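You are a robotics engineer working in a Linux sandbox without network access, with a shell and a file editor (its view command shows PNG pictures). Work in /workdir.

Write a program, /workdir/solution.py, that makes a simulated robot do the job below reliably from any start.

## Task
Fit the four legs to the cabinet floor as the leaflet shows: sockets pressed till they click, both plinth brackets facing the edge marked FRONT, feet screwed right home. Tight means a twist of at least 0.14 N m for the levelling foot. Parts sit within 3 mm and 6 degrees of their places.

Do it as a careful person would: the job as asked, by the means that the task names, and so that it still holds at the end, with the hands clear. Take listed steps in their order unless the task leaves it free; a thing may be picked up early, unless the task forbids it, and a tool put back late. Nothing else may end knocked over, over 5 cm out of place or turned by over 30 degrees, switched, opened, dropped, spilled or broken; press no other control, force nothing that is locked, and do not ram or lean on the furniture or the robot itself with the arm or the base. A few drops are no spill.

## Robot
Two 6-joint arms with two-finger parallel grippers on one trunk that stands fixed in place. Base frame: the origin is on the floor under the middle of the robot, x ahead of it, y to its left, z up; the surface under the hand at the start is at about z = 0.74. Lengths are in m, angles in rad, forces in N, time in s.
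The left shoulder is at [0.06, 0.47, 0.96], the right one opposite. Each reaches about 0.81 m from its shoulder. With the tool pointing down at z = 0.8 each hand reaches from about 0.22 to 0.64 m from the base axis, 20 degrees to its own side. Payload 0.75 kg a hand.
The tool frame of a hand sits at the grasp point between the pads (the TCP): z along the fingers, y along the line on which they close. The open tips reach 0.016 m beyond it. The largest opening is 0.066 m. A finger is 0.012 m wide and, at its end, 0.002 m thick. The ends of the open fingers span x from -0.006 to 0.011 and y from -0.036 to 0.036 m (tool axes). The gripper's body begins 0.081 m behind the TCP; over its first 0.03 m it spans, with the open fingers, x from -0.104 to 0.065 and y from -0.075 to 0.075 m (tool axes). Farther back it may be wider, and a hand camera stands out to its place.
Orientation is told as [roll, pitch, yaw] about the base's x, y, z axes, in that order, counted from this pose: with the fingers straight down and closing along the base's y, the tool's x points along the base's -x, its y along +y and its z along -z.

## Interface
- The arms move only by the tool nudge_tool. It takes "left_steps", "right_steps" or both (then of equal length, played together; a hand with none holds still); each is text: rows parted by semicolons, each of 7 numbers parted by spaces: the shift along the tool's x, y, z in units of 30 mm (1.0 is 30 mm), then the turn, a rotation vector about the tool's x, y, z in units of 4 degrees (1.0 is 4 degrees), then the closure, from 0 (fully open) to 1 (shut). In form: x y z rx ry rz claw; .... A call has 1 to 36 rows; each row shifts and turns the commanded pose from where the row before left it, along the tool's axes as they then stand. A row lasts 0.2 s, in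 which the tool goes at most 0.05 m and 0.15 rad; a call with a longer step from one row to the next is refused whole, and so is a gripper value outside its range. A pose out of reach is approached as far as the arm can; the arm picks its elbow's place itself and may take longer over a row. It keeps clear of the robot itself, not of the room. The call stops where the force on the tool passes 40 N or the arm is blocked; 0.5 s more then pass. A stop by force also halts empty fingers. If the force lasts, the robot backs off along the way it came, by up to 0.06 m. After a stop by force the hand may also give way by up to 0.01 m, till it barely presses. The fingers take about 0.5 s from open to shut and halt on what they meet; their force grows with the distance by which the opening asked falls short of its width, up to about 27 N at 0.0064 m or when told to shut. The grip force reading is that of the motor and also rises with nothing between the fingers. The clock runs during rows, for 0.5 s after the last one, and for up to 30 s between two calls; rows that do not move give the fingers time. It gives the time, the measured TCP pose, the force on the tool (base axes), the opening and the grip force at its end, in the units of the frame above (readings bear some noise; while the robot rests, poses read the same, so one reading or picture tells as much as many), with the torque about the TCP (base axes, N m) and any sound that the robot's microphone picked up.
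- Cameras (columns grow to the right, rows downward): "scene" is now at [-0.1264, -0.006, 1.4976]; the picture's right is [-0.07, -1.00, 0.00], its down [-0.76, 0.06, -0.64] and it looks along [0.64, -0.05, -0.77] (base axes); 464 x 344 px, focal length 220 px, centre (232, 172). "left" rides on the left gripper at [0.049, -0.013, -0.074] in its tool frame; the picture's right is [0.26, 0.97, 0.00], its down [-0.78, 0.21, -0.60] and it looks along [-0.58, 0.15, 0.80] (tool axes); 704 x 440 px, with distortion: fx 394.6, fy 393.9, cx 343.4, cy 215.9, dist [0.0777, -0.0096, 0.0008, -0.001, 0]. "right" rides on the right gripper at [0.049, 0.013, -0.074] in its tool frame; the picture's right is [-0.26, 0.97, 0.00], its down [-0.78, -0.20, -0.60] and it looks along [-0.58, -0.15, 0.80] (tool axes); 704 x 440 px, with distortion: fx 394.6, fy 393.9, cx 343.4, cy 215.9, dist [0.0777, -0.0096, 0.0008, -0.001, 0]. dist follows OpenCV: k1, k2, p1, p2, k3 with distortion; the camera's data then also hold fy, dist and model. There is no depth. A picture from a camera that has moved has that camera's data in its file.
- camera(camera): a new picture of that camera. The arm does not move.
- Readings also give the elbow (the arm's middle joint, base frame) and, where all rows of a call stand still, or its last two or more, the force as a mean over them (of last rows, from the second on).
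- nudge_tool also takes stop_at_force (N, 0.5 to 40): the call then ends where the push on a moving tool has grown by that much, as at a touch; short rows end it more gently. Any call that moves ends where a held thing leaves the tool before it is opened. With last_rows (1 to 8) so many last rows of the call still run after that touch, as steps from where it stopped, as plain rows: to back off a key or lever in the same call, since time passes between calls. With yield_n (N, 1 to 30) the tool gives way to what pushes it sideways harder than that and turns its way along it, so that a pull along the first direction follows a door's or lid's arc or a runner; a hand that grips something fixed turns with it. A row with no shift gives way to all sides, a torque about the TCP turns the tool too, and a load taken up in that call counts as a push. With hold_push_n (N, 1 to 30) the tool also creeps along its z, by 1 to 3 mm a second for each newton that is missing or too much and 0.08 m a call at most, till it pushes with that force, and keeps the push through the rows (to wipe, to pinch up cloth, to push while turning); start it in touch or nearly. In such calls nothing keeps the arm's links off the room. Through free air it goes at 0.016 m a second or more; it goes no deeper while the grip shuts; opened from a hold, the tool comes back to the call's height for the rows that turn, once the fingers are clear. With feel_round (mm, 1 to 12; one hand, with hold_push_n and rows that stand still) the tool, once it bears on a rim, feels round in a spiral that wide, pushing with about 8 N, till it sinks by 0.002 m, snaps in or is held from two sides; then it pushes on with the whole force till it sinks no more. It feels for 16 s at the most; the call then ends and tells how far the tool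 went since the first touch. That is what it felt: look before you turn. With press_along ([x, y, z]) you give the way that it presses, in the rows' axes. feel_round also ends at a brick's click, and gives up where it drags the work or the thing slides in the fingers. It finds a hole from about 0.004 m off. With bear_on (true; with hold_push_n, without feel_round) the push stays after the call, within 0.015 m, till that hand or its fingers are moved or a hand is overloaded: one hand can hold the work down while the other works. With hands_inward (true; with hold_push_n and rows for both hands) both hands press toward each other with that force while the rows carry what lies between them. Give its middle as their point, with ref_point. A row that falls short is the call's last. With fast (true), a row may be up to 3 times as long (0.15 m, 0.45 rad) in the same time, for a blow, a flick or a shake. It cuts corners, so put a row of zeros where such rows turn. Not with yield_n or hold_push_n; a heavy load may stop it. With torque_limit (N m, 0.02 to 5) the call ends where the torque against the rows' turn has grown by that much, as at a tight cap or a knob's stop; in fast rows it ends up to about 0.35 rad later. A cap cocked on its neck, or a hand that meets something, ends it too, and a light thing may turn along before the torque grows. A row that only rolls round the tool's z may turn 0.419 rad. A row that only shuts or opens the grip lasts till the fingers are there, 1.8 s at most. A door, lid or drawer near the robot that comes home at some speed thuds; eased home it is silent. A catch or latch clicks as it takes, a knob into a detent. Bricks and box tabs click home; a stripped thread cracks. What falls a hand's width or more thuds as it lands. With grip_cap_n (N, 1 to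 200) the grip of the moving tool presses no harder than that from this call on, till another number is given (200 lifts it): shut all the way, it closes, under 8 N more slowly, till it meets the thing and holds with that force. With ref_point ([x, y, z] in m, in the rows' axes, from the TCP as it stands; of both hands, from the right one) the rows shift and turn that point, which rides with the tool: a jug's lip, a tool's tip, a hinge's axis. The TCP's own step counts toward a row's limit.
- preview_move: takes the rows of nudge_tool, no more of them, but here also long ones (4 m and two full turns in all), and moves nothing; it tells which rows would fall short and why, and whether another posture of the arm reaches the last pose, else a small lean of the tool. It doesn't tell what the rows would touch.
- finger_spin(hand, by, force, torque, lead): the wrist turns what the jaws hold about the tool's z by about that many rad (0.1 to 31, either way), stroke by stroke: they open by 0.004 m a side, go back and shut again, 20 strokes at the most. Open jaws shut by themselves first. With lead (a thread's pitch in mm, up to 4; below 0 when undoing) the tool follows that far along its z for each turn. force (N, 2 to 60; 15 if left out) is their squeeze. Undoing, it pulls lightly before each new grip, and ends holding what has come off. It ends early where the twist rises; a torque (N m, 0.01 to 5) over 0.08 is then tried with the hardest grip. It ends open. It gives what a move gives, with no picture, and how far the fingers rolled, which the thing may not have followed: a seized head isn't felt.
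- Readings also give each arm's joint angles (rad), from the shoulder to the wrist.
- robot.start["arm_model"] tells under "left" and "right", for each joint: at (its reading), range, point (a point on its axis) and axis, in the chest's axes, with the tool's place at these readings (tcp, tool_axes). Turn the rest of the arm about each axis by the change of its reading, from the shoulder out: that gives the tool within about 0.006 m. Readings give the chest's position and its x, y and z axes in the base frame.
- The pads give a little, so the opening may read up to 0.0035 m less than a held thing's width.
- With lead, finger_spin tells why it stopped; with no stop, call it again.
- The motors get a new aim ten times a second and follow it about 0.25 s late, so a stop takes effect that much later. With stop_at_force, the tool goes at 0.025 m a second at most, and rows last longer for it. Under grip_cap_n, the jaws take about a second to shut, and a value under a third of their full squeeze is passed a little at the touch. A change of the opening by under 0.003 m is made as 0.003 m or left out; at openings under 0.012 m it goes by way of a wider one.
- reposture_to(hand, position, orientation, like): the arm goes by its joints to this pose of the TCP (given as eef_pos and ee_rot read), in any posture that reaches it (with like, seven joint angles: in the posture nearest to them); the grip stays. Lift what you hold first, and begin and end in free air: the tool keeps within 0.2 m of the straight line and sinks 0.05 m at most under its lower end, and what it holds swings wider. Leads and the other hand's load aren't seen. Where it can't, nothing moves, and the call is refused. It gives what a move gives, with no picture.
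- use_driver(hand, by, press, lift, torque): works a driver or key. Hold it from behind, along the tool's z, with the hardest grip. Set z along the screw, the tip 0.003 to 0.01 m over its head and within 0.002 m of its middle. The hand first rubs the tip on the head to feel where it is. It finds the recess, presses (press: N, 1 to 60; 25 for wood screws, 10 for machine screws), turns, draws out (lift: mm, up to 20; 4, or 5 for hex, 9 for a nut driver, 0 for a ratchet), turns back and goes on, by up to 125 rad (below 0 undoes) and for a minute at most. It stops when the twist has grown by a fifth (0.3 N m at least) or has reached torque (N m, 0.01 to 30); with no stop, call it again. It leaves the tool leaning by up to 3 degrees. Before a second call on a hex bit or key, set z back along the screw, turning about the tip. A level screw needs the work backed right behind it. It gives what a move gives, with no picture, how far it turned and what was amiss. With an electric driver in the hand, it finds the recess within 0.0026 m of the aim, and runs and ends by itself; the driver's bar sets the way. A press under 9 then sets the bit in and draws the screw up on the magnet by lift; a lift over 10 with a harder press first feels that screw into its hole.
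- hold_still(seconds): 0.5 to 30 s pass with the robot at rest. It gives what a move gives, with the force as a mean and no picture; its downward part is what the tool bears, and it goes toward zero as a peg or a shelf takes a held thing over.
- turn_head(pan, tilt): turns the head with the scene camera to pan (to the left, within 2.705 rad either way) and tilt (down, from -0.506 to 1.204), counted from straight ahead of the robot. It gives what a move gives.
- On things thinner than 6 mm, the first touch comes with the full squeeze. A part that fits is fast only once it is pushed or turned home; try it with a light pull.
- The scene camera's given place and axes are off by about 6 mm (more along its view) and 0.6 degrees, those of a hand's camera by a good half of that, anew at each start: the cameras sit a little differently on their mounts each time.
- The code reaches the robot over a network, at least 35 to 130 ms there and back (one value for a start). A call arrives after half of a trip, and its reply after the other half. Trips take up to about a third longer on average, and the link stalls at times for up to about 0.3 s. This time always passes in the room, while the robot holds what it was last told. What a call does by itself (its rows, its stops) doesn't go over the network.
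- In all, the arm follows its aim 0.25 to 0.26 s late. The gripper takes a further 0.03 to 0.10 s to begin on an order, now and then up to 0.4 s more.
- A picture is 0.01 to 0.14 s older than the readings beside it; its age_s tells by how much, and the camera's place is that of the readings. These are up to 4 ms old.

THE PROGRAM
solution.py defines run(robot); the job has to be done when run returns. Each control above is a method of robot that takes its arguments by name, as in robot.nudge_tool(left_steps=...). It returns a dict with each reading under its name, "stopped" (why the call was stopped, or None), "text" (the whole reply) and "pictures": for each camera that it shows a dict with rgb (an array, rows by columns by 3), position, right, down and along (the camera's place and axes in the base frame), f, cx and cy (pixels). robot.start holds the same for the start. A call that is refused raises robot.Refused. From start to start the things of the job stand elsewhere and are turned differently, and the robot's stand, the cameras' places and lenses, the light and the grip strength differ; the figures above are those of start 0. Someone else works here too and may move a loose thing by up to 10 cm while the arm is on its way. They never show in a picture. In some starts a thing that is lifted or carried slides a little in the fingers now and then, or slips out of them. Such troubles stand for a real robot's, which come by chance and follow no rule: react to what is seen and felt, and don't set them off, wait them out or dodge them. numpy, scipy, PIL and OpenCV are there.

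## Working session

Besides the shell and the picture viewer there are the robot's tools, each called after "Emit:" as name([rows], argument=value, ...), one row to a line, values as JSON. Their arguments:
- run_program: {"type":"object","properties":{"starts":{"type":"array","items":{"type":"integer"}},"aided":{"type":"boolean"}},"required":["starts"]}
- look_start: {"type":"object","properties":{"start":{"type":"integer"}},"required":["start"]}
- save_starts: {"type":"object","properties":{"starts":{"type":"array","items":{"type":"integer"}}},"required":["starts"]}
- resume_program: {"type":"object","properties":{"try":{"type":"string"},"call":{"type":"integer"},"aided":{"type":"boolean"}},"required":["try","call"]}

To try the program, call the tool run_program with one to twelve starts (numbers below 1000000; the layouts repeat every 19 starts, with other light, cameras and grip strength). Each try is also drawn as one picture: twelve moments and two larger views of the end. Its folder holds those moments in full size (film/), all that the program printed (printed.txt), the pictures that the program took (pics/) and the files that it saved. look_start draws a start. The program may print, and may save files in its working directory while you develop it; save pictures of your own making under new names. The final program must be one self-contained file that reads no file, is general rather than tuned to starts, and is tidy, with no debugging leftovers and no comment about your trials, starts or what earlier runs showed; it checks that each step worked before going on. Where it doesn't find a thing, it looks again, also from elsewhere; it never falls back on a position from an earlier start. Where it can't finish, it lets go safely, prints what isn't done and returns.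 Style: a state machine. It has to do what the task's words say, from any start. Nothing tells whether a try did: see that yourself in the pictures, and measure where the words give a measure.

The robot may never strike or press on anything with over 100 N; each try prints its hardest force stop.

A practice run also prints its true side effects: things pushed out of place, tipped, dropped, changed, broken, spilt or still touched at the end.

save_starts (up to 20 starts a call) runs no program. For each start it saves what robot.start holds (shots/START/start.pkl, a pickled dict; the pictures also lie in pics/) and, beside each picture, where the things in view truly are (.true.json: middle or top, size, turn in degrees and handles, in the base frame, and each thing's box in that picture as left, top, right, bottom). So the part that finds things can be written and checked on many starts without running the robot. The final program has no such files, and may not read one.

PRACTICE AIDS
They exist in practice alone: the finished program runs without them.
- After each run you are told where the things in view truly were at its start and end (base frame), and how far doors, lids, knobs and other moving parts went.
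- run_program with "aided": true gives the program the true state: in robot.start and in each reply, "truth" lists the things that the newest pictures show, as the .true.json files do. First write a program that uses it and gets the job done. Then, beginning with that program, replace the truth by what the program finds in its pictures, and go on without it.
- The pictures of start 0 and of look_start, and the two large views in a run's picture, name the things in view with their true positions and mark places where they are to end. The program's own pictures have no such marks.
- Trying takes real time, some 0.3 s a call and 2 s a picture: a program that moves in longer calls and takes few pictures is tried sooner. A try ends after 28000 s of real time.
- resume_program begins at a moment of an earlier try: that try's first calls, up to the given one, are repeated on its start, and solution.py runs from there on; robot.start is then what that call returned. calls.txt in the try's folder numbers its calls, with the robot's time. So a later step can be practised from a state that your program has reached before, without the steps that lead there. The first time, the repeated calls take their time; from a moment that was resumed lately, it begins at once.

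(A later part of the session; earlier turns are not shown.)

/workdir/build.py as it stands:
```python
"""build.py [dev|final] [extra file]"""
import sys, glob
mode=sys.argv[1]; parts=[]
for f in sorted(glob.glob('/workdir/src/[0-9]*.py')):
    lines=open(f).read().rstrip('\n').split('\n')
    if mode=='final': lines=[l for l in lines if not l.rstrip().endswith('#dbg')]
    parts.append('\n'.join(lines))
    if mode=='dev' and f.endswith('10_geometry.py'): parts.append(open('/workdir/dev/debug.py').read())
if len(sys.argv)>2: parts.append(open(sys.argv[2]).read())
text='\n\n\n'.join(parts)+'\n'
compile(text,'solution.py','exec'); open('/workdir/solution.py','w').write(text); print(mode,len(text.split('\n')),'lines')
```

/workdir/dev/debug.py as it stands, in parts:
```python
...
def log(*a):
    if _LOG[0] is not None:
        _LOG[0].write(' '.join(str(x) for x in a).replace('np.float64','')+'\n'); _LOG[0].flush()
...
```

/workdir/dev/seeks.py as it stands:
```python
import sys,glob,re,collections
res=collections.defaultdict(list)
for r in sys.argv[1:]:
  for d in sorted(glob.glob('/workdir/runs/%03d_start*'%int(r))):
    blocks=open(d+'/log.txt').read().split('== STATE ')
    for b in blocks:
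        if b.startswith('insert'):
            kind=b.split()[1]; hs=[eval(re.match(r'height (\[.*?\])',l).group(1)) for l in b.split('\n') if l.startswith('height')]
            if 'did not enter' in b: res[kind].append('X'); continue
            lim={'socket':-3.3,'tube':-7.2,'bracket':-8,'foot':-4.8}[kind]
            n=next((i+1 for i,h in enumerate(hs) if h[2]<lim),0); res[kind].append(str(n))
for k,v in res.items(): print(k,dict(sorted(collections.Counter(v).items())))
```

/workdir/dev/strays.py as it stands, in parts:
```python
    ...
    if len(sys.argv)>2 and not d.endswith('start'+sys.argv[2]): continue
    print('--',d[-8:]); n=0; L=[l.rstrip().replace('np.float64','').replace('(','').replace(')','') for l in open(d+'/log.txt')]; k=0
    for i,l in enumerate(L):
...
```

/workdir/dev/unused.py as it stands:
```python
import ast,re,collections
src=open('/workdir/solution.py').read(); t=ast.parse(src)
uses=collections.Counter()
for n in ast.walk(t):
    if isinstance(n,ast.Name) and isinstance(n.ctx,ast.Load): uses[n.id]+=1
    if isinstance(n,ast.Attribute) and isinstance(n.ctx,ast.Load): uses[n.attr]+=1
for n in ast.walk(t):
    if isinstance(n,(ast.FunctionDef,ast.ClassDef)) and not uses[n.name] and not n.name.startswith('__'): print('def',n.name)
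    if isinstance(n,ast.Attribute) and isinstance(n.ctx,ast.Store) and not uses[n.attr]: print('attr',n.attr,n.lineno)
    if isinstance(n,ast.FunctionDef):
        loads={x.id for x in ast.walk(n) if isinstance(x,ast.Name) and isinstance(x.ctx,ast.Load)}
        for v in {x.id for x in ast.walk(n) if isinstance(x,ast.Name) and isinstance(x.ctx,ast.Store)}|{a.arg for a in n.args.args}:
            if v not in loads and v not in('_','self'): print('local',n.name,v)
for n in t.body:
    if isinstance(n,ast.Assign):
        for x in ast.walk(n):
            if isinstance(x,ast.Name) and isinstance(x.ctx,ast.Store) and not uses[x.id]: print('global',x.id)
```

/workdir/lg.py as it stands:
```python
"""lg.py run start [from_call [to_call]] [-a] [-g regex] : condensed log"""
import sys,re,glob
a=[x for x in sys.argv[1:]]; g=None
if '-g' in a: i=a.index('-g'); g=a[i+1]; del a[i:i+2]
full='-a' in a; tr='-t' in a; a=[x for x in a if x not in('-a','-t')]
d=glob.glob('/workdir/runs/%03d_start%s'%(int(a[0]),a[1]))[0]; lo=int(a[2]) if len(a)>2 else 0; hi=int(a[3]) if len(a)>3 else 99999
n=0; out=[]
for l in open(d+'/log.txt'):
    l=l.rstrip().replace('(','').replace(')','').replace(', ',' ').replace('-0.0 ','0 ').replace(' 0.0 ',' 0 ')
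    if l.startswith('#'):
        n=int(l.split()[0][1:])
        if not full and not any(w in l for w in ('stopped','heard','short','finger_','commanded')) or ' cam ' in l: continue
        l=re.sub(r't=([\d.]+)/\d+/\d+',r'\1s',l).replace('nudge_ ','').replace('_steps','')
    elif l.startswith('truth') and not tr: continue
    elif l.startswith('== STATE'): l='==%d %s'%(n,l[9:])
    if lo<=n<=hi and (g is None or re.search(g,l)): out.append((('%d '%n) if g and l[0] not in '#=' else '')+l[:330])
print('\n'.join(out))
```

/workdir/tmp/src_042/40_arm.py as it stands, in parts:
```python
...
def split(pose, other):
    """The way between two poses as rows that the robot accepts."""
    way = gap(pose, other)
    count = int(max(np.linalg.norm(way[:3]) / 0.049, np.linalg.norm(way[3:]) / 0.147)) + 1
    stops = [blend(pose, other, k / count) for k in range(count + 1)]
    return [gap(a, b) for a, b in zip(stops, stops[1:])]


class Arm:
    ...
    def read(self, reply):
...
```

```bash
cd /workdir; ls runs/042_start104 | grep -v '^[vk][0-9]'; ls dev; grep -n 'SETBACK' runs/042_*/log.txt | cut -c6-; python3 dev/seeks.py 42 2>&1 | tail -20
```

```text
calls.txt
film
film.png
log.txt
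pics
printed.txt
raw.pkl
solution.py
__pycache__
debug.py
ed.py
lib.py
old.py
parts.py
seeks.py
strays.py
sysid.py
u.py
unused.py
x0.py
xp.py
042_start102/log.txt:801:SETBACK a bracket cannot be put anywhere as it is held
042_start103/log.txt:132:SETBACK a socket is not where it was
042_start103/log.txt:588:SETBACK a tube is not right home
042_start104/log.txt:887:SETBACK a bracket did not enter its seat
042_start105/log.txt:170:SETBACK a socket needs another grip
042_start106/log.txt:139:SETBACK a socket is not where it was
042_start107/log.txt:554:SETBACK a tube is not right home
042_start107/log.txt:825:SETBACK a bracket slipped out
042_start109/log.txt:839:SETBACK a bracket did not enter its seat
042_start109/log.txt:876:SETBACK a bracket did not enter its seat
042_start110/log.txt:273:SETBACK a socket is not where it was
042_start111/log.txt:194:SETBACK a socket slipped out
socket {'0': 2, '1': 21, '2': 18, '3': 2, '5': 1, '6': 1, '7': 3}
tube {'0': 1, '1': 8, '2': 32, '3': 6, '5': 1}
bracket {'0': 1, '1': 7, '2': 14, '3': 1, '5': 1, 'X': 3}
foot {'1': 42, '2': 6}
```

View /workdir/runs/042_start107/film.png

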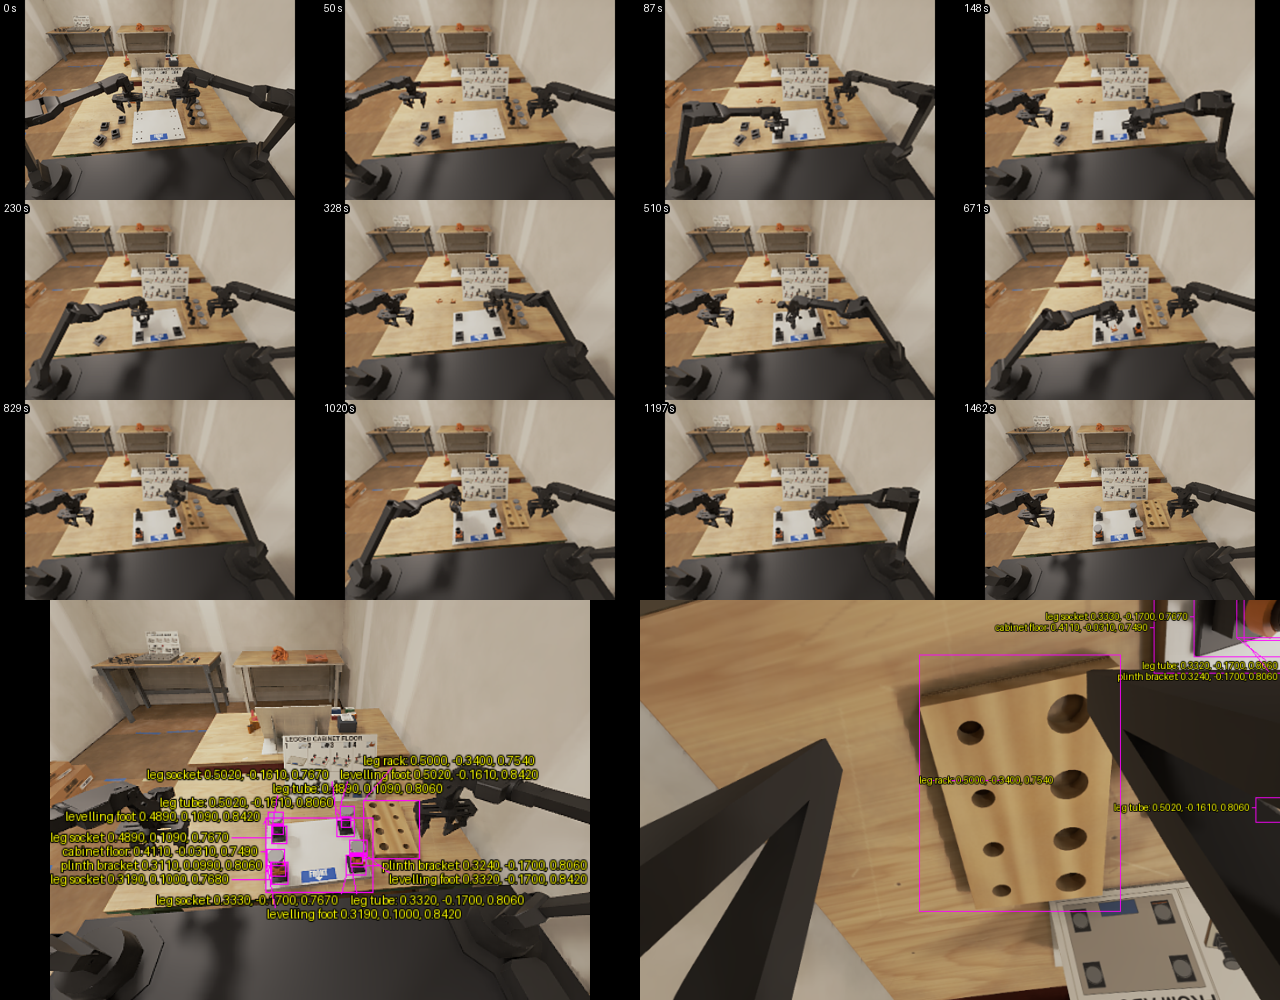

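```bash
cd /workdir && cat dev/seeks.py; cat > dev/long.py <<'EOF'
"""long.py run min : the log lines of the seeks that took min circles or more"""
import sys,glob,re
for d in sorted(glob.glob('/workdir/runs/%03d_start*'%int(sys.argv[1]))):
    L=[l.rstrip().replace('np.float64','').replace('(','').replace(')','').replace(', ',' ') for l in open(d+'/log.txt')]
    for i,l in enumerate(L):
        if l.startswith('== STATE insert'):
            j=next(k for k in range(i+1,len(L)) if L[k].startswith('=='))
            n=sum(1 for x in L[i:j] if re.match(r'#\d+ t=\S+ nudge_ \w+_steps=1[2-9] ',x))
            if n>=int(sys.argv[2]) and (len(sys.argv)<4 or sys.argv[3] in l):
                call=next(x for x in L[i:j] if x.startswith('#')).split()[0]
                print('--',d[-8:],call,l[9:],n)
                k=max(k for k in range(i) if L[k].startswith('== STATE carry'))
                for x in L[k-1:i]:
                    if x.startswith(('place','held','sight','lookout')): print('   ',x)
                ups=[x for x in L[i:j] if x.startswith('line_up')]; print('   ',ups[-1])
                for x in L[i:j]:
                    if x.startswith('height'): print('   ',x)
EOF
python3 dev/long.py 42 5 socket
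```

```text
import sys,glob,re,collections
res=collections.defaultdict(list)
for r in sys.argv[1:]:
  for d in sorted(glob.glob('/workdir/runs/%03d_start*'%int(r))):
    blocks=open(d+'/log.txt').read().split('== STATE ')
    for b in blocks:
        if b.startswith('insert'):
            kind=b.split()[1]; hs=[eval(re.match(r'height (\[.*?\])',l).group(1)) for l in b.split('\n') if l.startswith('height')]
            if 'did not enter' in b: res[kind].append('X'); continue
            lim={'socket':-3.3,'tube':-7.2,'bracket':-8,'foot':-4.8}[kind]
            n=next((i+1 for i,h in enumerate(hs) if h[2]<lim),0); res[kind].append(str(n))
for k,v in res.items(): print(k,dict(sorted(collections.Counter(v).items())))
-- start102 #200 insert socket right 1 -1 6
    held socket 0.9 169 [0.1 -0.2 -1.1 0.3 0.1 -0.0] 0.0389
    place 0.8 1 -1 [0.085 -0.135 0.0 0.0 0.0] tool 8
    lookout [5.0 0.04]
    held socket 0.92 190 [0.0 0.1 -0.0 0.1 -0.0 0.0] 0.0389
    sight right 0.97 93 [-1.5 0.0 0.0 -0.0 0.1 0.0]
    line_up 3 [-0.8 -0.3  0.6] 0.07
    height [0.4 -1.4 -0.7 -0.0 0.1 0.2] [-0.2 -0.8  6.9] 1
    height [-0.2 -2.0 -0.9 -0.4 -0.2 0.3] [-2.5 -0.9  9. ] 1
    height [0.0 -1.6 -1.0 -0.3 0.1 0.1] [-3.8 -2.9  8.5] 1
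    height [-1.7 -1.9 -1.1 -0.4 0.1 -0.6] [-4.2 -2.3 10.4] 1
    height [-1.6 1.2 -1.3 0.1 -0.1 0.4] [-1.   0.6  7.1] 1
    height [-3.8 -0.8 -6.8 -1.2 -0.0 -0.4] [-4.  -2.9  4.1] 1
    height [-0.3 -0.5 3.6 -0.0 -0.0 0.2] [ 0.5  0.3 14. ] 1
    height [-0.1 -0.1 -0.1 -0.0 0.1 0.0] [-0.2  0.6 20.1] 1
    height [0.0 -0.0 -0.8 0.1 0.1 0.0] [ 4.   3.2 25. ] 2
-- start106 #161 insert socket right -1 -1 5
    held socket 0.92 168 [0.2 0.9 -0.7 0.6 0.0 0.1] 0.039
    place 0.6 -1 -1 [-0.085 -0.135 0.0 0.0 0.0] tool 8
    lookout [4.6 0.057]
    held socket 0.81 176 [0.0 -0.0 0.0 0.0 -0.1 -0.1] 0.039
    sight right 0.94 110 [-0.6 -0.8 -0.2 0.0 0.0 0.2]
    line_up 6 [-0.7  0.5 -1. ] 0.23
    height [-0.5 -1.5 -0.8 -0.1 0.3 -0.4] [-0.1 -1.3  0.5] 0
    height [-0.4 -1.9 -0.9 -0.0 0.1 -0.2] [-2.3 -2.9  7.1] 0
    height [-0.7 -1.7 -0.9 -0.1 0.3 -0.1] [-3.  -3.5 10.2] 0
    height [-1.0 -2.8 -0.7 -0.2 0.3 -1.1] [-4.7 -4.2 11.3] 0
    height [-1.6 -0.5 -4.7 -0.2 0.1 0.4] [-0.3  0.   4.5] 0
    height [0.1 0.0 3.6 0.0 -0.0 -0.0] [ 1.7  2.7 10.5] 0
    height [0.1 0.5 -1.0 0.0 -0.1 0.1] [ 2.9  2.  20. ] 1
-- start106 #261 insert socket right 1 -1 7
    held socket 0.9 159 [1.2 -0.1 -0.6 0.4 -0.2 -0.1] 0.039
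    place 0.6 1 -1 [0.085 -0.135 0.0 0.0 0.0] tool 7
    lookout [7.5 0.04]
    held socket 0.9 156 [0.0 -0.0 -0.0 0.0 -0.0 -0.0] 0.039
    sight right 0.96 76 [-0.1 -1.9 0.6 -0.0 0.0 0.0]
    line_up 3 [0.4 0.  0.4] 0.31
    height [-0.8 -1.0 -0.7 -0.2 0.0 0.2] [1.  0.2 5.1] 1
    height [-1.9 -1.2 -1.0 -0.1 0.3 -0.1] [-2.7 -2.  10.2] 1
    height [-2.6 -1.1 -1.4 0.1 0.6 -0.1] [-3.  -3.3 12.2] 1
    height [-3.5 -1.3 -1.9 -0.1 0.4 -1.0] [-4.8 -4.9 12.8] 1
    height [-3.5 -0.9 -2.4 0.1 0.4 0.6] [-5.5 -3.3 13.5] 1
    height [-2.1 -1.6 -2.9 -0.2 0.4 -1.5] [-2.1 -2.1 12.5] 1
    height [-5.3 -3.6 -9.5 0.6 1.1 1.6] [-2.8 -3.1  8.3] 1
    height [0.1 -0.2 1.3 -0.5 -0.1 0.0] [4.2 3.8 7.2] 1
    height [-1.0 -0.8 -2.4 -0.5 0.1 0.2] [ 8.6  5.7 13.4] 2
-- start108 #198 insert socket right 1 -1 7
    held socket 0.88 160 [0.3 0.4 -0.6 0.5 -0.2 -0.0] 0.0389
    place 0.7 1 -1 [0.085 -0.135 0.0 0.0 0.0] tool 7
    lookout [5.2 0.04]
    held socket 0.94 176 [0.0 0.0 -0.0 0.0 -0.1 -0.1] 0.0389
    sight right 0.95 114 [-0.7 -0.2 -0.2 -0.1 -0.0 0.2]
    line_up 7 [-2.1 -1.1 -1.8] 0.56
    height [-0.5 -0.7 -1.0 0.0 0.3 -0.4] [-0.5 -0.5  1.2] 1
    height [-1.6 -1.5 -1.0 -0.3 0.2 -0.2] [-3.8 -1.8  2.2] 1
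    height [-1.6 -2.0 -0.9 -0.2 0.2 -0.1] [-3.1 -3.4  6.3] 1
    height [-1.0 -3.0 -1.2 -0.3 0.3 -0.9] [-1.9 -2.8  4.9] 1
    height [-0.9 -1.1 -1.0 -0.0 0.5 0.7] [-2.6 -2.9  5.1] 1
    height [-0.4 -1.4 -1.3 -0.3 0.3 -2.1] [1.9 0.  1. ] 1
    height [-3.9 -0.1 -4.3 -0.3 0.1 1.4] [-1.2 -0.3 -0.3] 1
    height [-0.2 0.2 2.9 0.3 -0.1 -0.1] [ 3.5  2.7 11.2] 1
    height [-0.0 0.3 -1.1 0.4 0.2 -0.2] [ 1.6  3.7 16.7] 2
-- start109 #195 insert socket right 1 -1 7
    held socket 0.9 162 [0.2 0.8 -1.5 0.5 0.1 0.4] 0.0389
    place 0.8 1 -1 [0.085 -0.135 0.0 0.0 0.0] tool 8
    lookout [5.2 0.04]
    held socket 0.95 183 [0.1 0.1 -0.0 0.1 -0.1 -0.0] 0.0389
    sight right 0.97 119 [0.2 -1.0 0.1 -0.1 -0.0 0.1]
    line_up 3 [-0.4  0.4 -0.2] 0.28
    height [-2.0 -1.8 -1.2 -0.1 -0.0 -0.4] [-4.4 -3.1  3.1] 1
    height [-1.7 -2.0 -1.4 -0.2 -0.1 -0.4] [-4.3 -3.1  7. ] 1
    height [-1.6 -1.9 -1.6 -0.2 0.0 -0.3] [-3.1 -2.7 12.1] 1
    height [-2.3 -2.3 -1.7 -0.1 0.0 -1.0] [-2.7 -2.9  9.1] 1
    height [-3.0 -1.4 -2.0 -0.2 0.1 0.4] [-4.2 -2.9 10.8] 1
    height [-1.9 -1.7 -2.2 -0.4 0.1 -1.9] [-0.3 -0.7 10.2] 1
    height [-4.2 -1.5 -7.8 -0.6 0.3 1.4] [-0.5 -0.1  5.2] 1
    height [-0.3 -0.2 2.5 0.3 -0.1 -0.1] [ 2.1  2.1 12.1] 1
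    height [-0.7 -0.4 -1.4 0.5 -0.3 -0.2] [ 3.1  3.7 15.4] 2
```

```bash
cd /workdir && for a in "102 200" "106 161" "106 261" "108 198" "109 195"; do set -- $a; python3 lg.py 42 $1 $(($2-14)) $(($2+24)) | grep '^sight\|^side\|^chosen\|^confirm\|^close_on' | cut -c1-120; echo; done
```

```text
chosen socket right 1.3 [0.3907 -0.0056 0.7675 -44.2 0.0] tilt 8 tool 8
confirm socket 0.86 202 [-0.6 1.2 0 0.0 0 0.1]
close_on [-1.3 0.7 -1.2 0 -0.7 -0.3] 0.0402 0.066
sight right 0.97 93 [-1.5 0 0.0 0 0.1 0.0]
side socket 0.97 232 [-2.9 -2.5 -1.6 0.6 0.3 -0.7]
chosen tube right 0 [0.4192 -0.2789 0.7688 -8.3 0.0] tilt 0 tool 0
confirm tube 0.95 218 [1.5 -0.3 0 0.0 0 -0.0]
close_on [4.8 1.3 -6.2 -0.1 1.1 -0.0] 0.032 0.066

chosen socket right 2.3 [0.4524 -0.022 0.7693 -55.5 0.0] tilt 8 tool 8
confirm socket 0.86 192 [-1.9 1.4 0 0.0 0 -0.1]
close_on [-0.3 1.0 0.1 -0.2 0.1 -0.4] 0.0402 0.066
sight right 0.94 110 [-0.6 -0.8 -0.2 0 0.0 0.2]
sight right 0.99 206 [-2.9 1.7 0.8 -0.1 -0.1 -0.3]
side socket 0.98 234 [2.1 -0.2 -1.6 0.4 0.2 -0.1]
sight left 0.99 120 [-0.3 0 0 0.0 0 -0.1]

chosen socket right 1.3 [0.3879 0.0078 0.7694 42.1 0.0] tilt 8 tool 8
confirm socket 0.91 199 [1.5 1.5 0 0.0 0 -0.1]
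close_on [1.3 -0.1 2.5 0.1 0.5 -0.1] 0.0402 0.066
sight right 0.96 76 [-0.1 -1.9 0.6 0 0 0.0]
side socket 0.98 225 [-7.8 -5.5 -1.3 0.4 0 -1.8]
chosen tube right 0 [0.406 -0.3021 0.7707 -2.8 0.0] tilt 0 tool 0
confirm tube 0.93 211 [0.1 -0.7 0 0.0 0 -0.0]

confirm socket 0.84 201 [-0.7 1.2 0 0.0 0 -0.1]
close_on [1.6 -0.5 1.8 0.3 0.5 -0.3] 0.0402 0.066
sight right 0.95 114 [-0.7 -0.2 -0.2 -0.1 0 0.2]
side socket 0.96 205 [-1.8 -1.6 -2.2 0.6 0.1 -1.0]
chosen tube right 0 [0.4377 -0.2882 0.7704 1.6 0.0] tilt 0 tool 0

confirm socket 0.85 205 [-0.8 0.6 0 0.0 0 -0.1]
close_on [0.5 0.1 1.2 -0.2 0.2 0.2] 0.0402 0.066
sight right 0.97 119 [0.2 -1.0 0.1 -0.1 0 0.1]
side socket 0.98 223 [-4.4 -2.8 -1.4 0.6 -0.3 -1.3]
chosen tube right 0 [0.4441 -0.3198 0.7711 -4.0 0.0] tilt 0 tool 0
confirm tube 0.9 205 [0.3 0.2 0 0.0 0 0.0]
close_on [4.9 -1.5 -7.3 0.1 1.1 -0.1] 0.0319 0.066
```

```bash
cd /workdir && cat > tmp/sk.py <<'EOF'
import sys,glob,re,collections,numpy as np
res=collections.defaultdict(list); ns=collections.defaultdict(list); fin=collections.defaultdict(list)
for r in (37,38,41,42):
  for d in sorted(glob.glob('/workdir/runs/%03d_start*'%r)):
    for b in open(d+'/log.txt').read().split('== STATE '):
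        if b.startswith('insert'):
            h=b.split('\n')[0].split(' ',3); kind,side,leg=h[1],h[2],h[3]
            hs=[eval(re.match(r'height (\[.*?\])',l).group(1)) for l in b.split('\n') if l.startswith('height')]
            lim={'socket':-3.3,'tube':-7.2,'bracket':-8,'foot':-4.8}[kind]
            n=next((i+1 for i,h in enumerate(hs) if h[2]<lim),0) if 'did not enter' not in b else 8
            ns[kind,side,leg].append(n)
            for i,h in enumerate(hs[:max(n-1,0)][:7]): res[kind,side,leg,min(i,2)].append(h[:3])
            if 0<n<8: fin[kind,side,leg].append(hs[n-1][:3])
for k in sorted(ns):
    print(*k,dict(sorted(collections.Counter(ns[k]).items())),*['| %d: %s'%(i,np.mean(res[(*k,i)],0).round(1)) for i in range(3) if len(res[(*k,i)])>1],'| in',np.mean(fin[k],0).round(1))
EOF
python3 tmp/sk.py; python3 dev/long.py 42 5 bracket
```

```text
bracket left (-1, 1) {0: 1, 1: 14, 2: 13} | 0: [-3.   2.  -7.1] | in [ -2.8   2.2 -11.1]
bracket right (-1, -1) {2: 23, 3: 4, 5: 1, 8: 3} | 0: [-1.5 -2.4 -3.4] | 1: [-0.8 -2.6 -3.6] | 2: [-0.7 -1.8 -1.5] | in [ -2.5  -3.6 -10.7]
foot left (-1, 1) {1: 23, 3: 1} | in [-2.4  2.2 -9.3]
foot left (1, 1) {1: 28} | in [ -2.5   2.  -10.4]
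foot right (-1, -1) {1: 17, 2: 10, 3: 1} | 0: [-1.3 -2.1 -3.2] | in [-2.4 -2.8 -8.1]
foot right (-1, 1) {1: 4} | in [-0.8 -2.8 -9.4]
foot right (1, -1) {1: 23, 2: 5} | 0: [-1.5 -1.5 -3.9] | in [-2.4 -2.2 -8.9]
socket left (-1, 1) {1: 19, 2: 14, 3: 1} | 0: [-0.1  0.3 -2.4] | in [ 0.2  0.4 -4.4]
socket left (1, 1) {0: 2, 1: 17, 2: 12, 4: 1} | 0: [-0.3  0.8 -2.4] | in [-0.1  0.9 -4.5]
socket right (-1, -1) {1: 12, 2: 15, 3: 2, 4: 2, 5: 1, 6: 1} | 0: [-0.5 -0.5 -2.2] | 1: [-1.5 -0.7 -1.5] | 2: [-2.7 -1.5 -1.3] | in [-0.8 -0.6 -4.8]
socket right (1, -1) {0: 1, 1: 14, 2: 9, 3: 1, 5: 1, 6: 3, 7: 3} | 0: [-0.5 -0.8 -1.7] | 1: [-1.2 -1.3 -1.3] | 2: [-1.7 -1.1 -1.5] | in [-1.1 -1.  -5.2]
tube left (-1, 1) {2: 22, 3: 3} | 0: [-0.4  0.6 -4.2] | 1: [-1.2  1.4 -5.9] | in [ -1.1   1.8 -11. ]
tube left (1, 1) {0: 1, 1: 6, 2: 19, 5: 1, 6: 1, 8: 10} | 0: [ 0.   0.4 -3.1] | 1: [ 0.3  0.1 -1.7] | 2: [ 0.7 -0.4 -2.1] | in [ -1.3   1.1 -12.1]
tube right (-1, -1) {2: 18, 3: 12, 6: 1} | 0: [-1.1 -1.3 -3. ] | 1: [-1.5 -1.4 -5.3] | 2: [ 0.5  1.7 -4.4] | in [-2.1 -1.8 -9.6]
tube right (-1, 1) {1: 2, 2: 3} | 0: [-0.4 -1.1 -3.2] | in [ -1.9  -2.5 -11.3]
tube right (1, -1) {0: 1, 1: 8, 2: 18, 3: 3, 6: 1} | 0: [-1.  -1.  -3.9] | 1: [-1.2 -1.5 -4.4] | 2: [-2.6 -0.6 -3.5] | in [ -2.3  -1.5 -11. ]
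-- start102 #448 insert bracket right -1 -1 5
    held bracket 0.77 124 [3.8 0.5 -0.4 0.1 -2.5 -1.7] 0.0409
    place 0.3 -1 -1 [-0.085 -0.135 0.04 0.0 0.0] tool 6
    lookout [10.0 0.04]
    held bracket 0.78 121 [-0.2 0.1 0.2 -0.3 0.3 -0.3] 0.0409
    sight right 1.0 137 [-0.6 0.4 0.1 -0.0 -0.0 0.1]
    line_up 7 [ 0.7 -0.2 -0.1] 0.09
    height [0.2 0.9 1.1 -0.3 -0.2 0.6] [-0.1 -0.8  0.5] 2
    height [1.0 -1.1 -0.6 -0.2 0.0 0.5] [-1.3 -2.4  3. ] 2
    height [1.0 -0.7 -0.7 -0.2 -0.1 0.4] [-0.9 -2.   4.9] 2
    height [-2.2 -2.3 -7.3 0.6 0.8 0.2] [-1.1 -1.5 -0.3] 2
    height [-1.7 -2.9 -13.8 0.2 0.7 0.3] [-1.3 -2.2  0.6] 2
    height [2.2 2.3 5.6 -0.4 -0.6 0.1] [0.1 0.5 0.5] 2
    height [1.1 2.1 1.5 -0.3 -0.2 0.2] [2.9 2.6 1.8] 2
-- start104 #447 insert bracket right -1 -1 7
    held bracket 0.69 103 [-0.1 -0.3 -0.5 0.5 -2.1 -0.3] 0.0408
    place 0.3 -1 -1 [-0.085 -0.135 0.04 0.0 0.0] tool 6
    lookout [10.5 0.04]
    held bracket 0.71 98 [0.1 0.0 -0.0 -0.3 -0.3 -0.6] 0.0408
    sight right 0.99 132 [-0.6 0.2 0.0 0.2 0.0 0.1]
    line_up 3 [-0.2  0.4  0.8] 0.12
    height [0.4 -2.1 -0.6 -0.1 0.1 0.1] [0.5 0.2 3.1] 2
    height [0.1 -2.9 -1.0 -0.0 0.0 0.1] [-1.2 -2.6  9. ] 2
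    height [-0.3 -2.3 -2.3 0.3 0.2 -0.2] [-1.4 -2.3 10.6] 2
    height [-1.3 -1.0 -2.8 0.0 -0.1 0.1] [-2.1 -2.2 14.9] 2
    height [-1.2 -0.2 -2.9 0.1 0.1 -0.1] [-2.2 -1.6 14.9] 2
    height [-2.0 -0.9 -3.0 -0.0 0.0 -0.1] [-2.1 -2.3 14.6] 2
    height [-2.1 -0.1 -3.5 -0.0 0.2 0.1] [-3.2 -3.3 14.6] 2
-- start109 #421 insert bracket right -1 -1 7
    held bracket 0.69 105 [-1.4 0.4 0.4 0.1 0.6 1.1] 0.0407
    place 1.8 -1 -1 [-0.085 -0.135 0.04 0.0 0.0] tool 8
    lookout [7.9 0.126]
    held bracket 0.66 104 [0.1 -0.1 0.5 0.3 -0.5 0.3] 0.0407
    held bracket 0.66 106 [0.2 -0.1 0.5 0.3 -0.4 0.7] 0.0407
    sight right 0.99 203 [-0.0 -0.9 -0.2 -0.0 0.0 -0.0]
    line_up 3 [ 0.3  0.2 -1.1] 0.12
    height [-0.5 -1.2 0.2 0.1 0.1 0.0] [-1.  -1.   0.1] 2
    height [-1.5 -0.8 0.1 0.1 0.1 -0.3] [-1.7 -2.7  7.5] 2
    height [-1.6 -1.2 -0.0 0.3 0.2 -0.4] [-2.1 -1.1  8.8] 2
    height [-1.2 -1.5 -0.2 -0.1 -0.1 -0.1] [-2.3 -2.3 11.9] 2
    height [-0.5 -0.8 -0.1 -0.1 -0.1 -0.1] [-2.2 -3.  11.6] 2
    height [0.4 -1.9 -0.3 -0.0 0.0 0.1] [-3.  -2.9 11.6] 2
    height [-0.2 -1.6 -0.2 0.0 0.1 0.0] [-2.9 -4.2 11.6] 2
-- start109 #437 insert bracket right -1 -1 7
    place 1.8 -1 -1 [-0.085 -0.135 0.04 0.0 0.0] tool 8
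    lookout [7.9 0.126]
    held bracket 0.67 100 [-0.1 0.1 -0.1 0.5 0.3 -1.2] 0.0407
    held bracket 0.67 100 [-0.1 0.1 -0.1 0.5 0.3 -1.3] 0.0407
    sight right 0.99 142 [-0.1 0.2 -0.1 -0.0 -0.0 -0.0]
    line_up 4 [-0.8  0.5 -1.2] 0.17
    height [0.2 -3.3 0.1 0.1 0.1 -0.1] [-0.9 -1.8  1.6] 2
    height [-0.2 -2.8 0.0 -0.1 0.1 -0.2] [-2.7 -3.2  8.7] 2
    height [-0.2 -2.7 0.0 -0.1 0.1 -0.1] [-2.  -1.8 10.3] 2
    height [-0.0 -3.4 -0.4 -0.2 -0.1 -0.1] [-2.7 -4.5 12. ] 2
    height [0.5 -2.9 -0.3 -0.1 0.1 -0.2] [-3.2 -2.7 12.3] 2
    height [-0.5 -3.7 -0.4 -0.0 -0.1 -0.0] [-2.3 -4.2 13.8] 2
    height [-0.4 -3.4 -0.4 -0.1 0.1 0.1] [-2.  -2.8 13. ] 2
```

```bash
cd /workdir && f() { n=$(awk -v L=$2 'NR<=L && /^#/ {c=$1} END {print substr(c,2)}' runs/042_start$1/log.txt); python3 lg.py 42 $1 $((n-$3)) $((n+$4)) | grep -v '^line_up\|^lookout' | cut -c1-150; echo; }; f 102 801 14 32; f 103 588 12 1; f 107 554 12 1; f 105 170 4 10
```

```text
height [2.7 -2.0 0.3 0.3 -0.4 0.1] [ 3.3 -2.5  5.2] 2
==399 inspect bracket left -1 1
sight left 1.0 96 [0.1 -0.4 0.3 -0.1 0 -0.1]
side bracket 0.76 91 [0.3 0.2 -0.4 -0.1 0.1 -0.3]
==401 choose bracket left -1 1
chosen bracket left 18.4 [0.7462 0.2741 0.7388 15.0 0.0] tilt 36 tool 36
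==401 pick bracket left -1 1
confirm bracket 0.87 125 [-1.1 2.0 0 0.0 0 0.7]
close_on [1.1 -1.2 1.0 0 0 0.0] 0.0475 0.066
held bracket 0.88 116 [1.1 0.5 0.6 0 -0.4 1.0] 0.0464
==410 carry bracket left -1 1
place inf -1 -1 [-0.085 -0.135 0.04 0 0.0] tool 36
SETBACK a bracket cannot be put anywhere as it is held
==410 put_back bracket left -1 -1
==411 set_down bracket left None
down [1.5 -3.0 0.9 -0.4 -0.2 0.0] [-4.8  1.7  4.3]
==417 choose bracket left None
chosen bracket left 22.4 [0.7469 0.2732 0.7388 15.8 0.0] tilt 43 tool 43
==417 pick bracket left None
confirm bracket 0.87 124 [-0.4 0.2 0 0.0 0 0.2]
close_on [-0.5 -0.4 -0.2 0 0.1 -0.1] 0.0475 0.066
held bracket 0.9 117 [0.9 0.1 1.3 0.1 -0.2 0.8] 0.0464
==425 carry bracket left None
place 11.5 None [0.04 -0.035 0 0.0 0.0] tool 43
held bracket 0.91 117 [0.3 -0.1 0 0 -0.1 0.1] 0.0464
==428 set_down bracket left None
down [1.6 0.3 0.9 0.1 -0.3 -0.1] [-2.4  4.9  7.5]
==434 choose bracket left None
chosen bracket right 1.7 [0.4553 -0.0417 0.7568 -0.4 0.0] tilt 8 tool 8
==434 pick bracket right None
confirm bracket 0.78 139 [0.8 0.1 0 0.0 0 -0.2]
close_on [-1.5 0.2 -0.4 -0.1 -0.3 0.2] 0.0419 0.066

height [-1.1 -2.6 -3.1 0.3 0.3 0.1] [-0.5 -2.9  0.7] 2
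height [-2.8 -4.4 -12.5 0.4 1.0 0.1] [-2.7 -4.6 -1.4] 2
height [-0.2 -0.2 7.3 0.1 -0.5 -0.1] [0.9 1.1 3.8] 2
height [0 -0.3 6.9 0.1 -0.7 -0.1] [ 4.6  6.9 16.7] 2
height [0.2 -0.6 6.2 0.3 -0.7 -0.1] [ 4.3  9.9 24.5] 2
==304 inspect tube right -1 1
sight left 1.0 105 [0.0 0.1 0.5 -0.1 -0.1 0.1]
side tube 0.8 189 [1.2 -0.6 -1.0 0.4 0.6 -0.0]
SETBACK a tube is not right home
==307 choose tube right -1 1
==307 press_home tube right -1 1

height [-2.4 -0.2 -9.2 -0.2 0.6 -0.0] [-0.1  0.5 -1. ] 2
height [1.0 1.8 3.4 -0.1 -0.9 0.1] [ 3.1  6.1 16. ] 2
height [1.4 1.5 3.3 -0.2 -0.7 0.4] [ 2.3  0.8 25.8] 2
height [1.3 1.1 2.9 -0.2 -0.7 0.4] [ 2.4  4.2 30.2] 2
==287 inspect tube right -1 1
sight left 1.0 121 [-0.8 0.6 0.1 -0.1 0 -0.0]
side tube 0.82 183 [1.6 -0.6 -1.8 0.1 0.7 0.0]
SETBACK a tube is not right home
==290 choose tube right -1 1
==290 press_home tube right -1 1

==85 choose socket left None
chosen socket right 3.6 [0.4546 -0.0029 0.7689 128.8 0.0] tilt 8 tool 8
==85 pick socket right None
confirm socket 0.86 182 [1.0 -0.6 0 0.0 0 -0.1]
SETBACK a socket needs another grip
==88 choose socket right None
chosen socket right 3.9 [0.4545 -0.0016 0.7689 128.7 0.0] tilt 15 tool 15
==88 pick socket right None
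confirm socket 0.89 194 [-0.1 -0.3 0 0.0 0 0.0]
close_on [-2.1 -0.2 -1.5 -0.2 0 0.5] 0.0402 0.066
held socket 0.95 155 [-0.4 0.8 -1.0 0 0.2 0.6] 0.0388
==96 carry socket right None
place 2.4 -1 -1 [-0.085 -0.135 0 180.0 0.0] tool 15
held socket 0.88 155 [0.0 0.1 0.1 0.1 0 -0.1] 0.0388
sight right 0.94 165 [0.1 -1.1 -0.5 -0.1 -0.1 -0.1]
```

```bash
cd /workdir && diff -r src tmp/src_042 && echo same; python3 build.py final && wc -l solution.py && python3 dev/unused.py; grep -n "dbg\|debug\|truth\|open(" solution.py | head -20
```

```text
same
final 2221 lines
2220 solution.py
```

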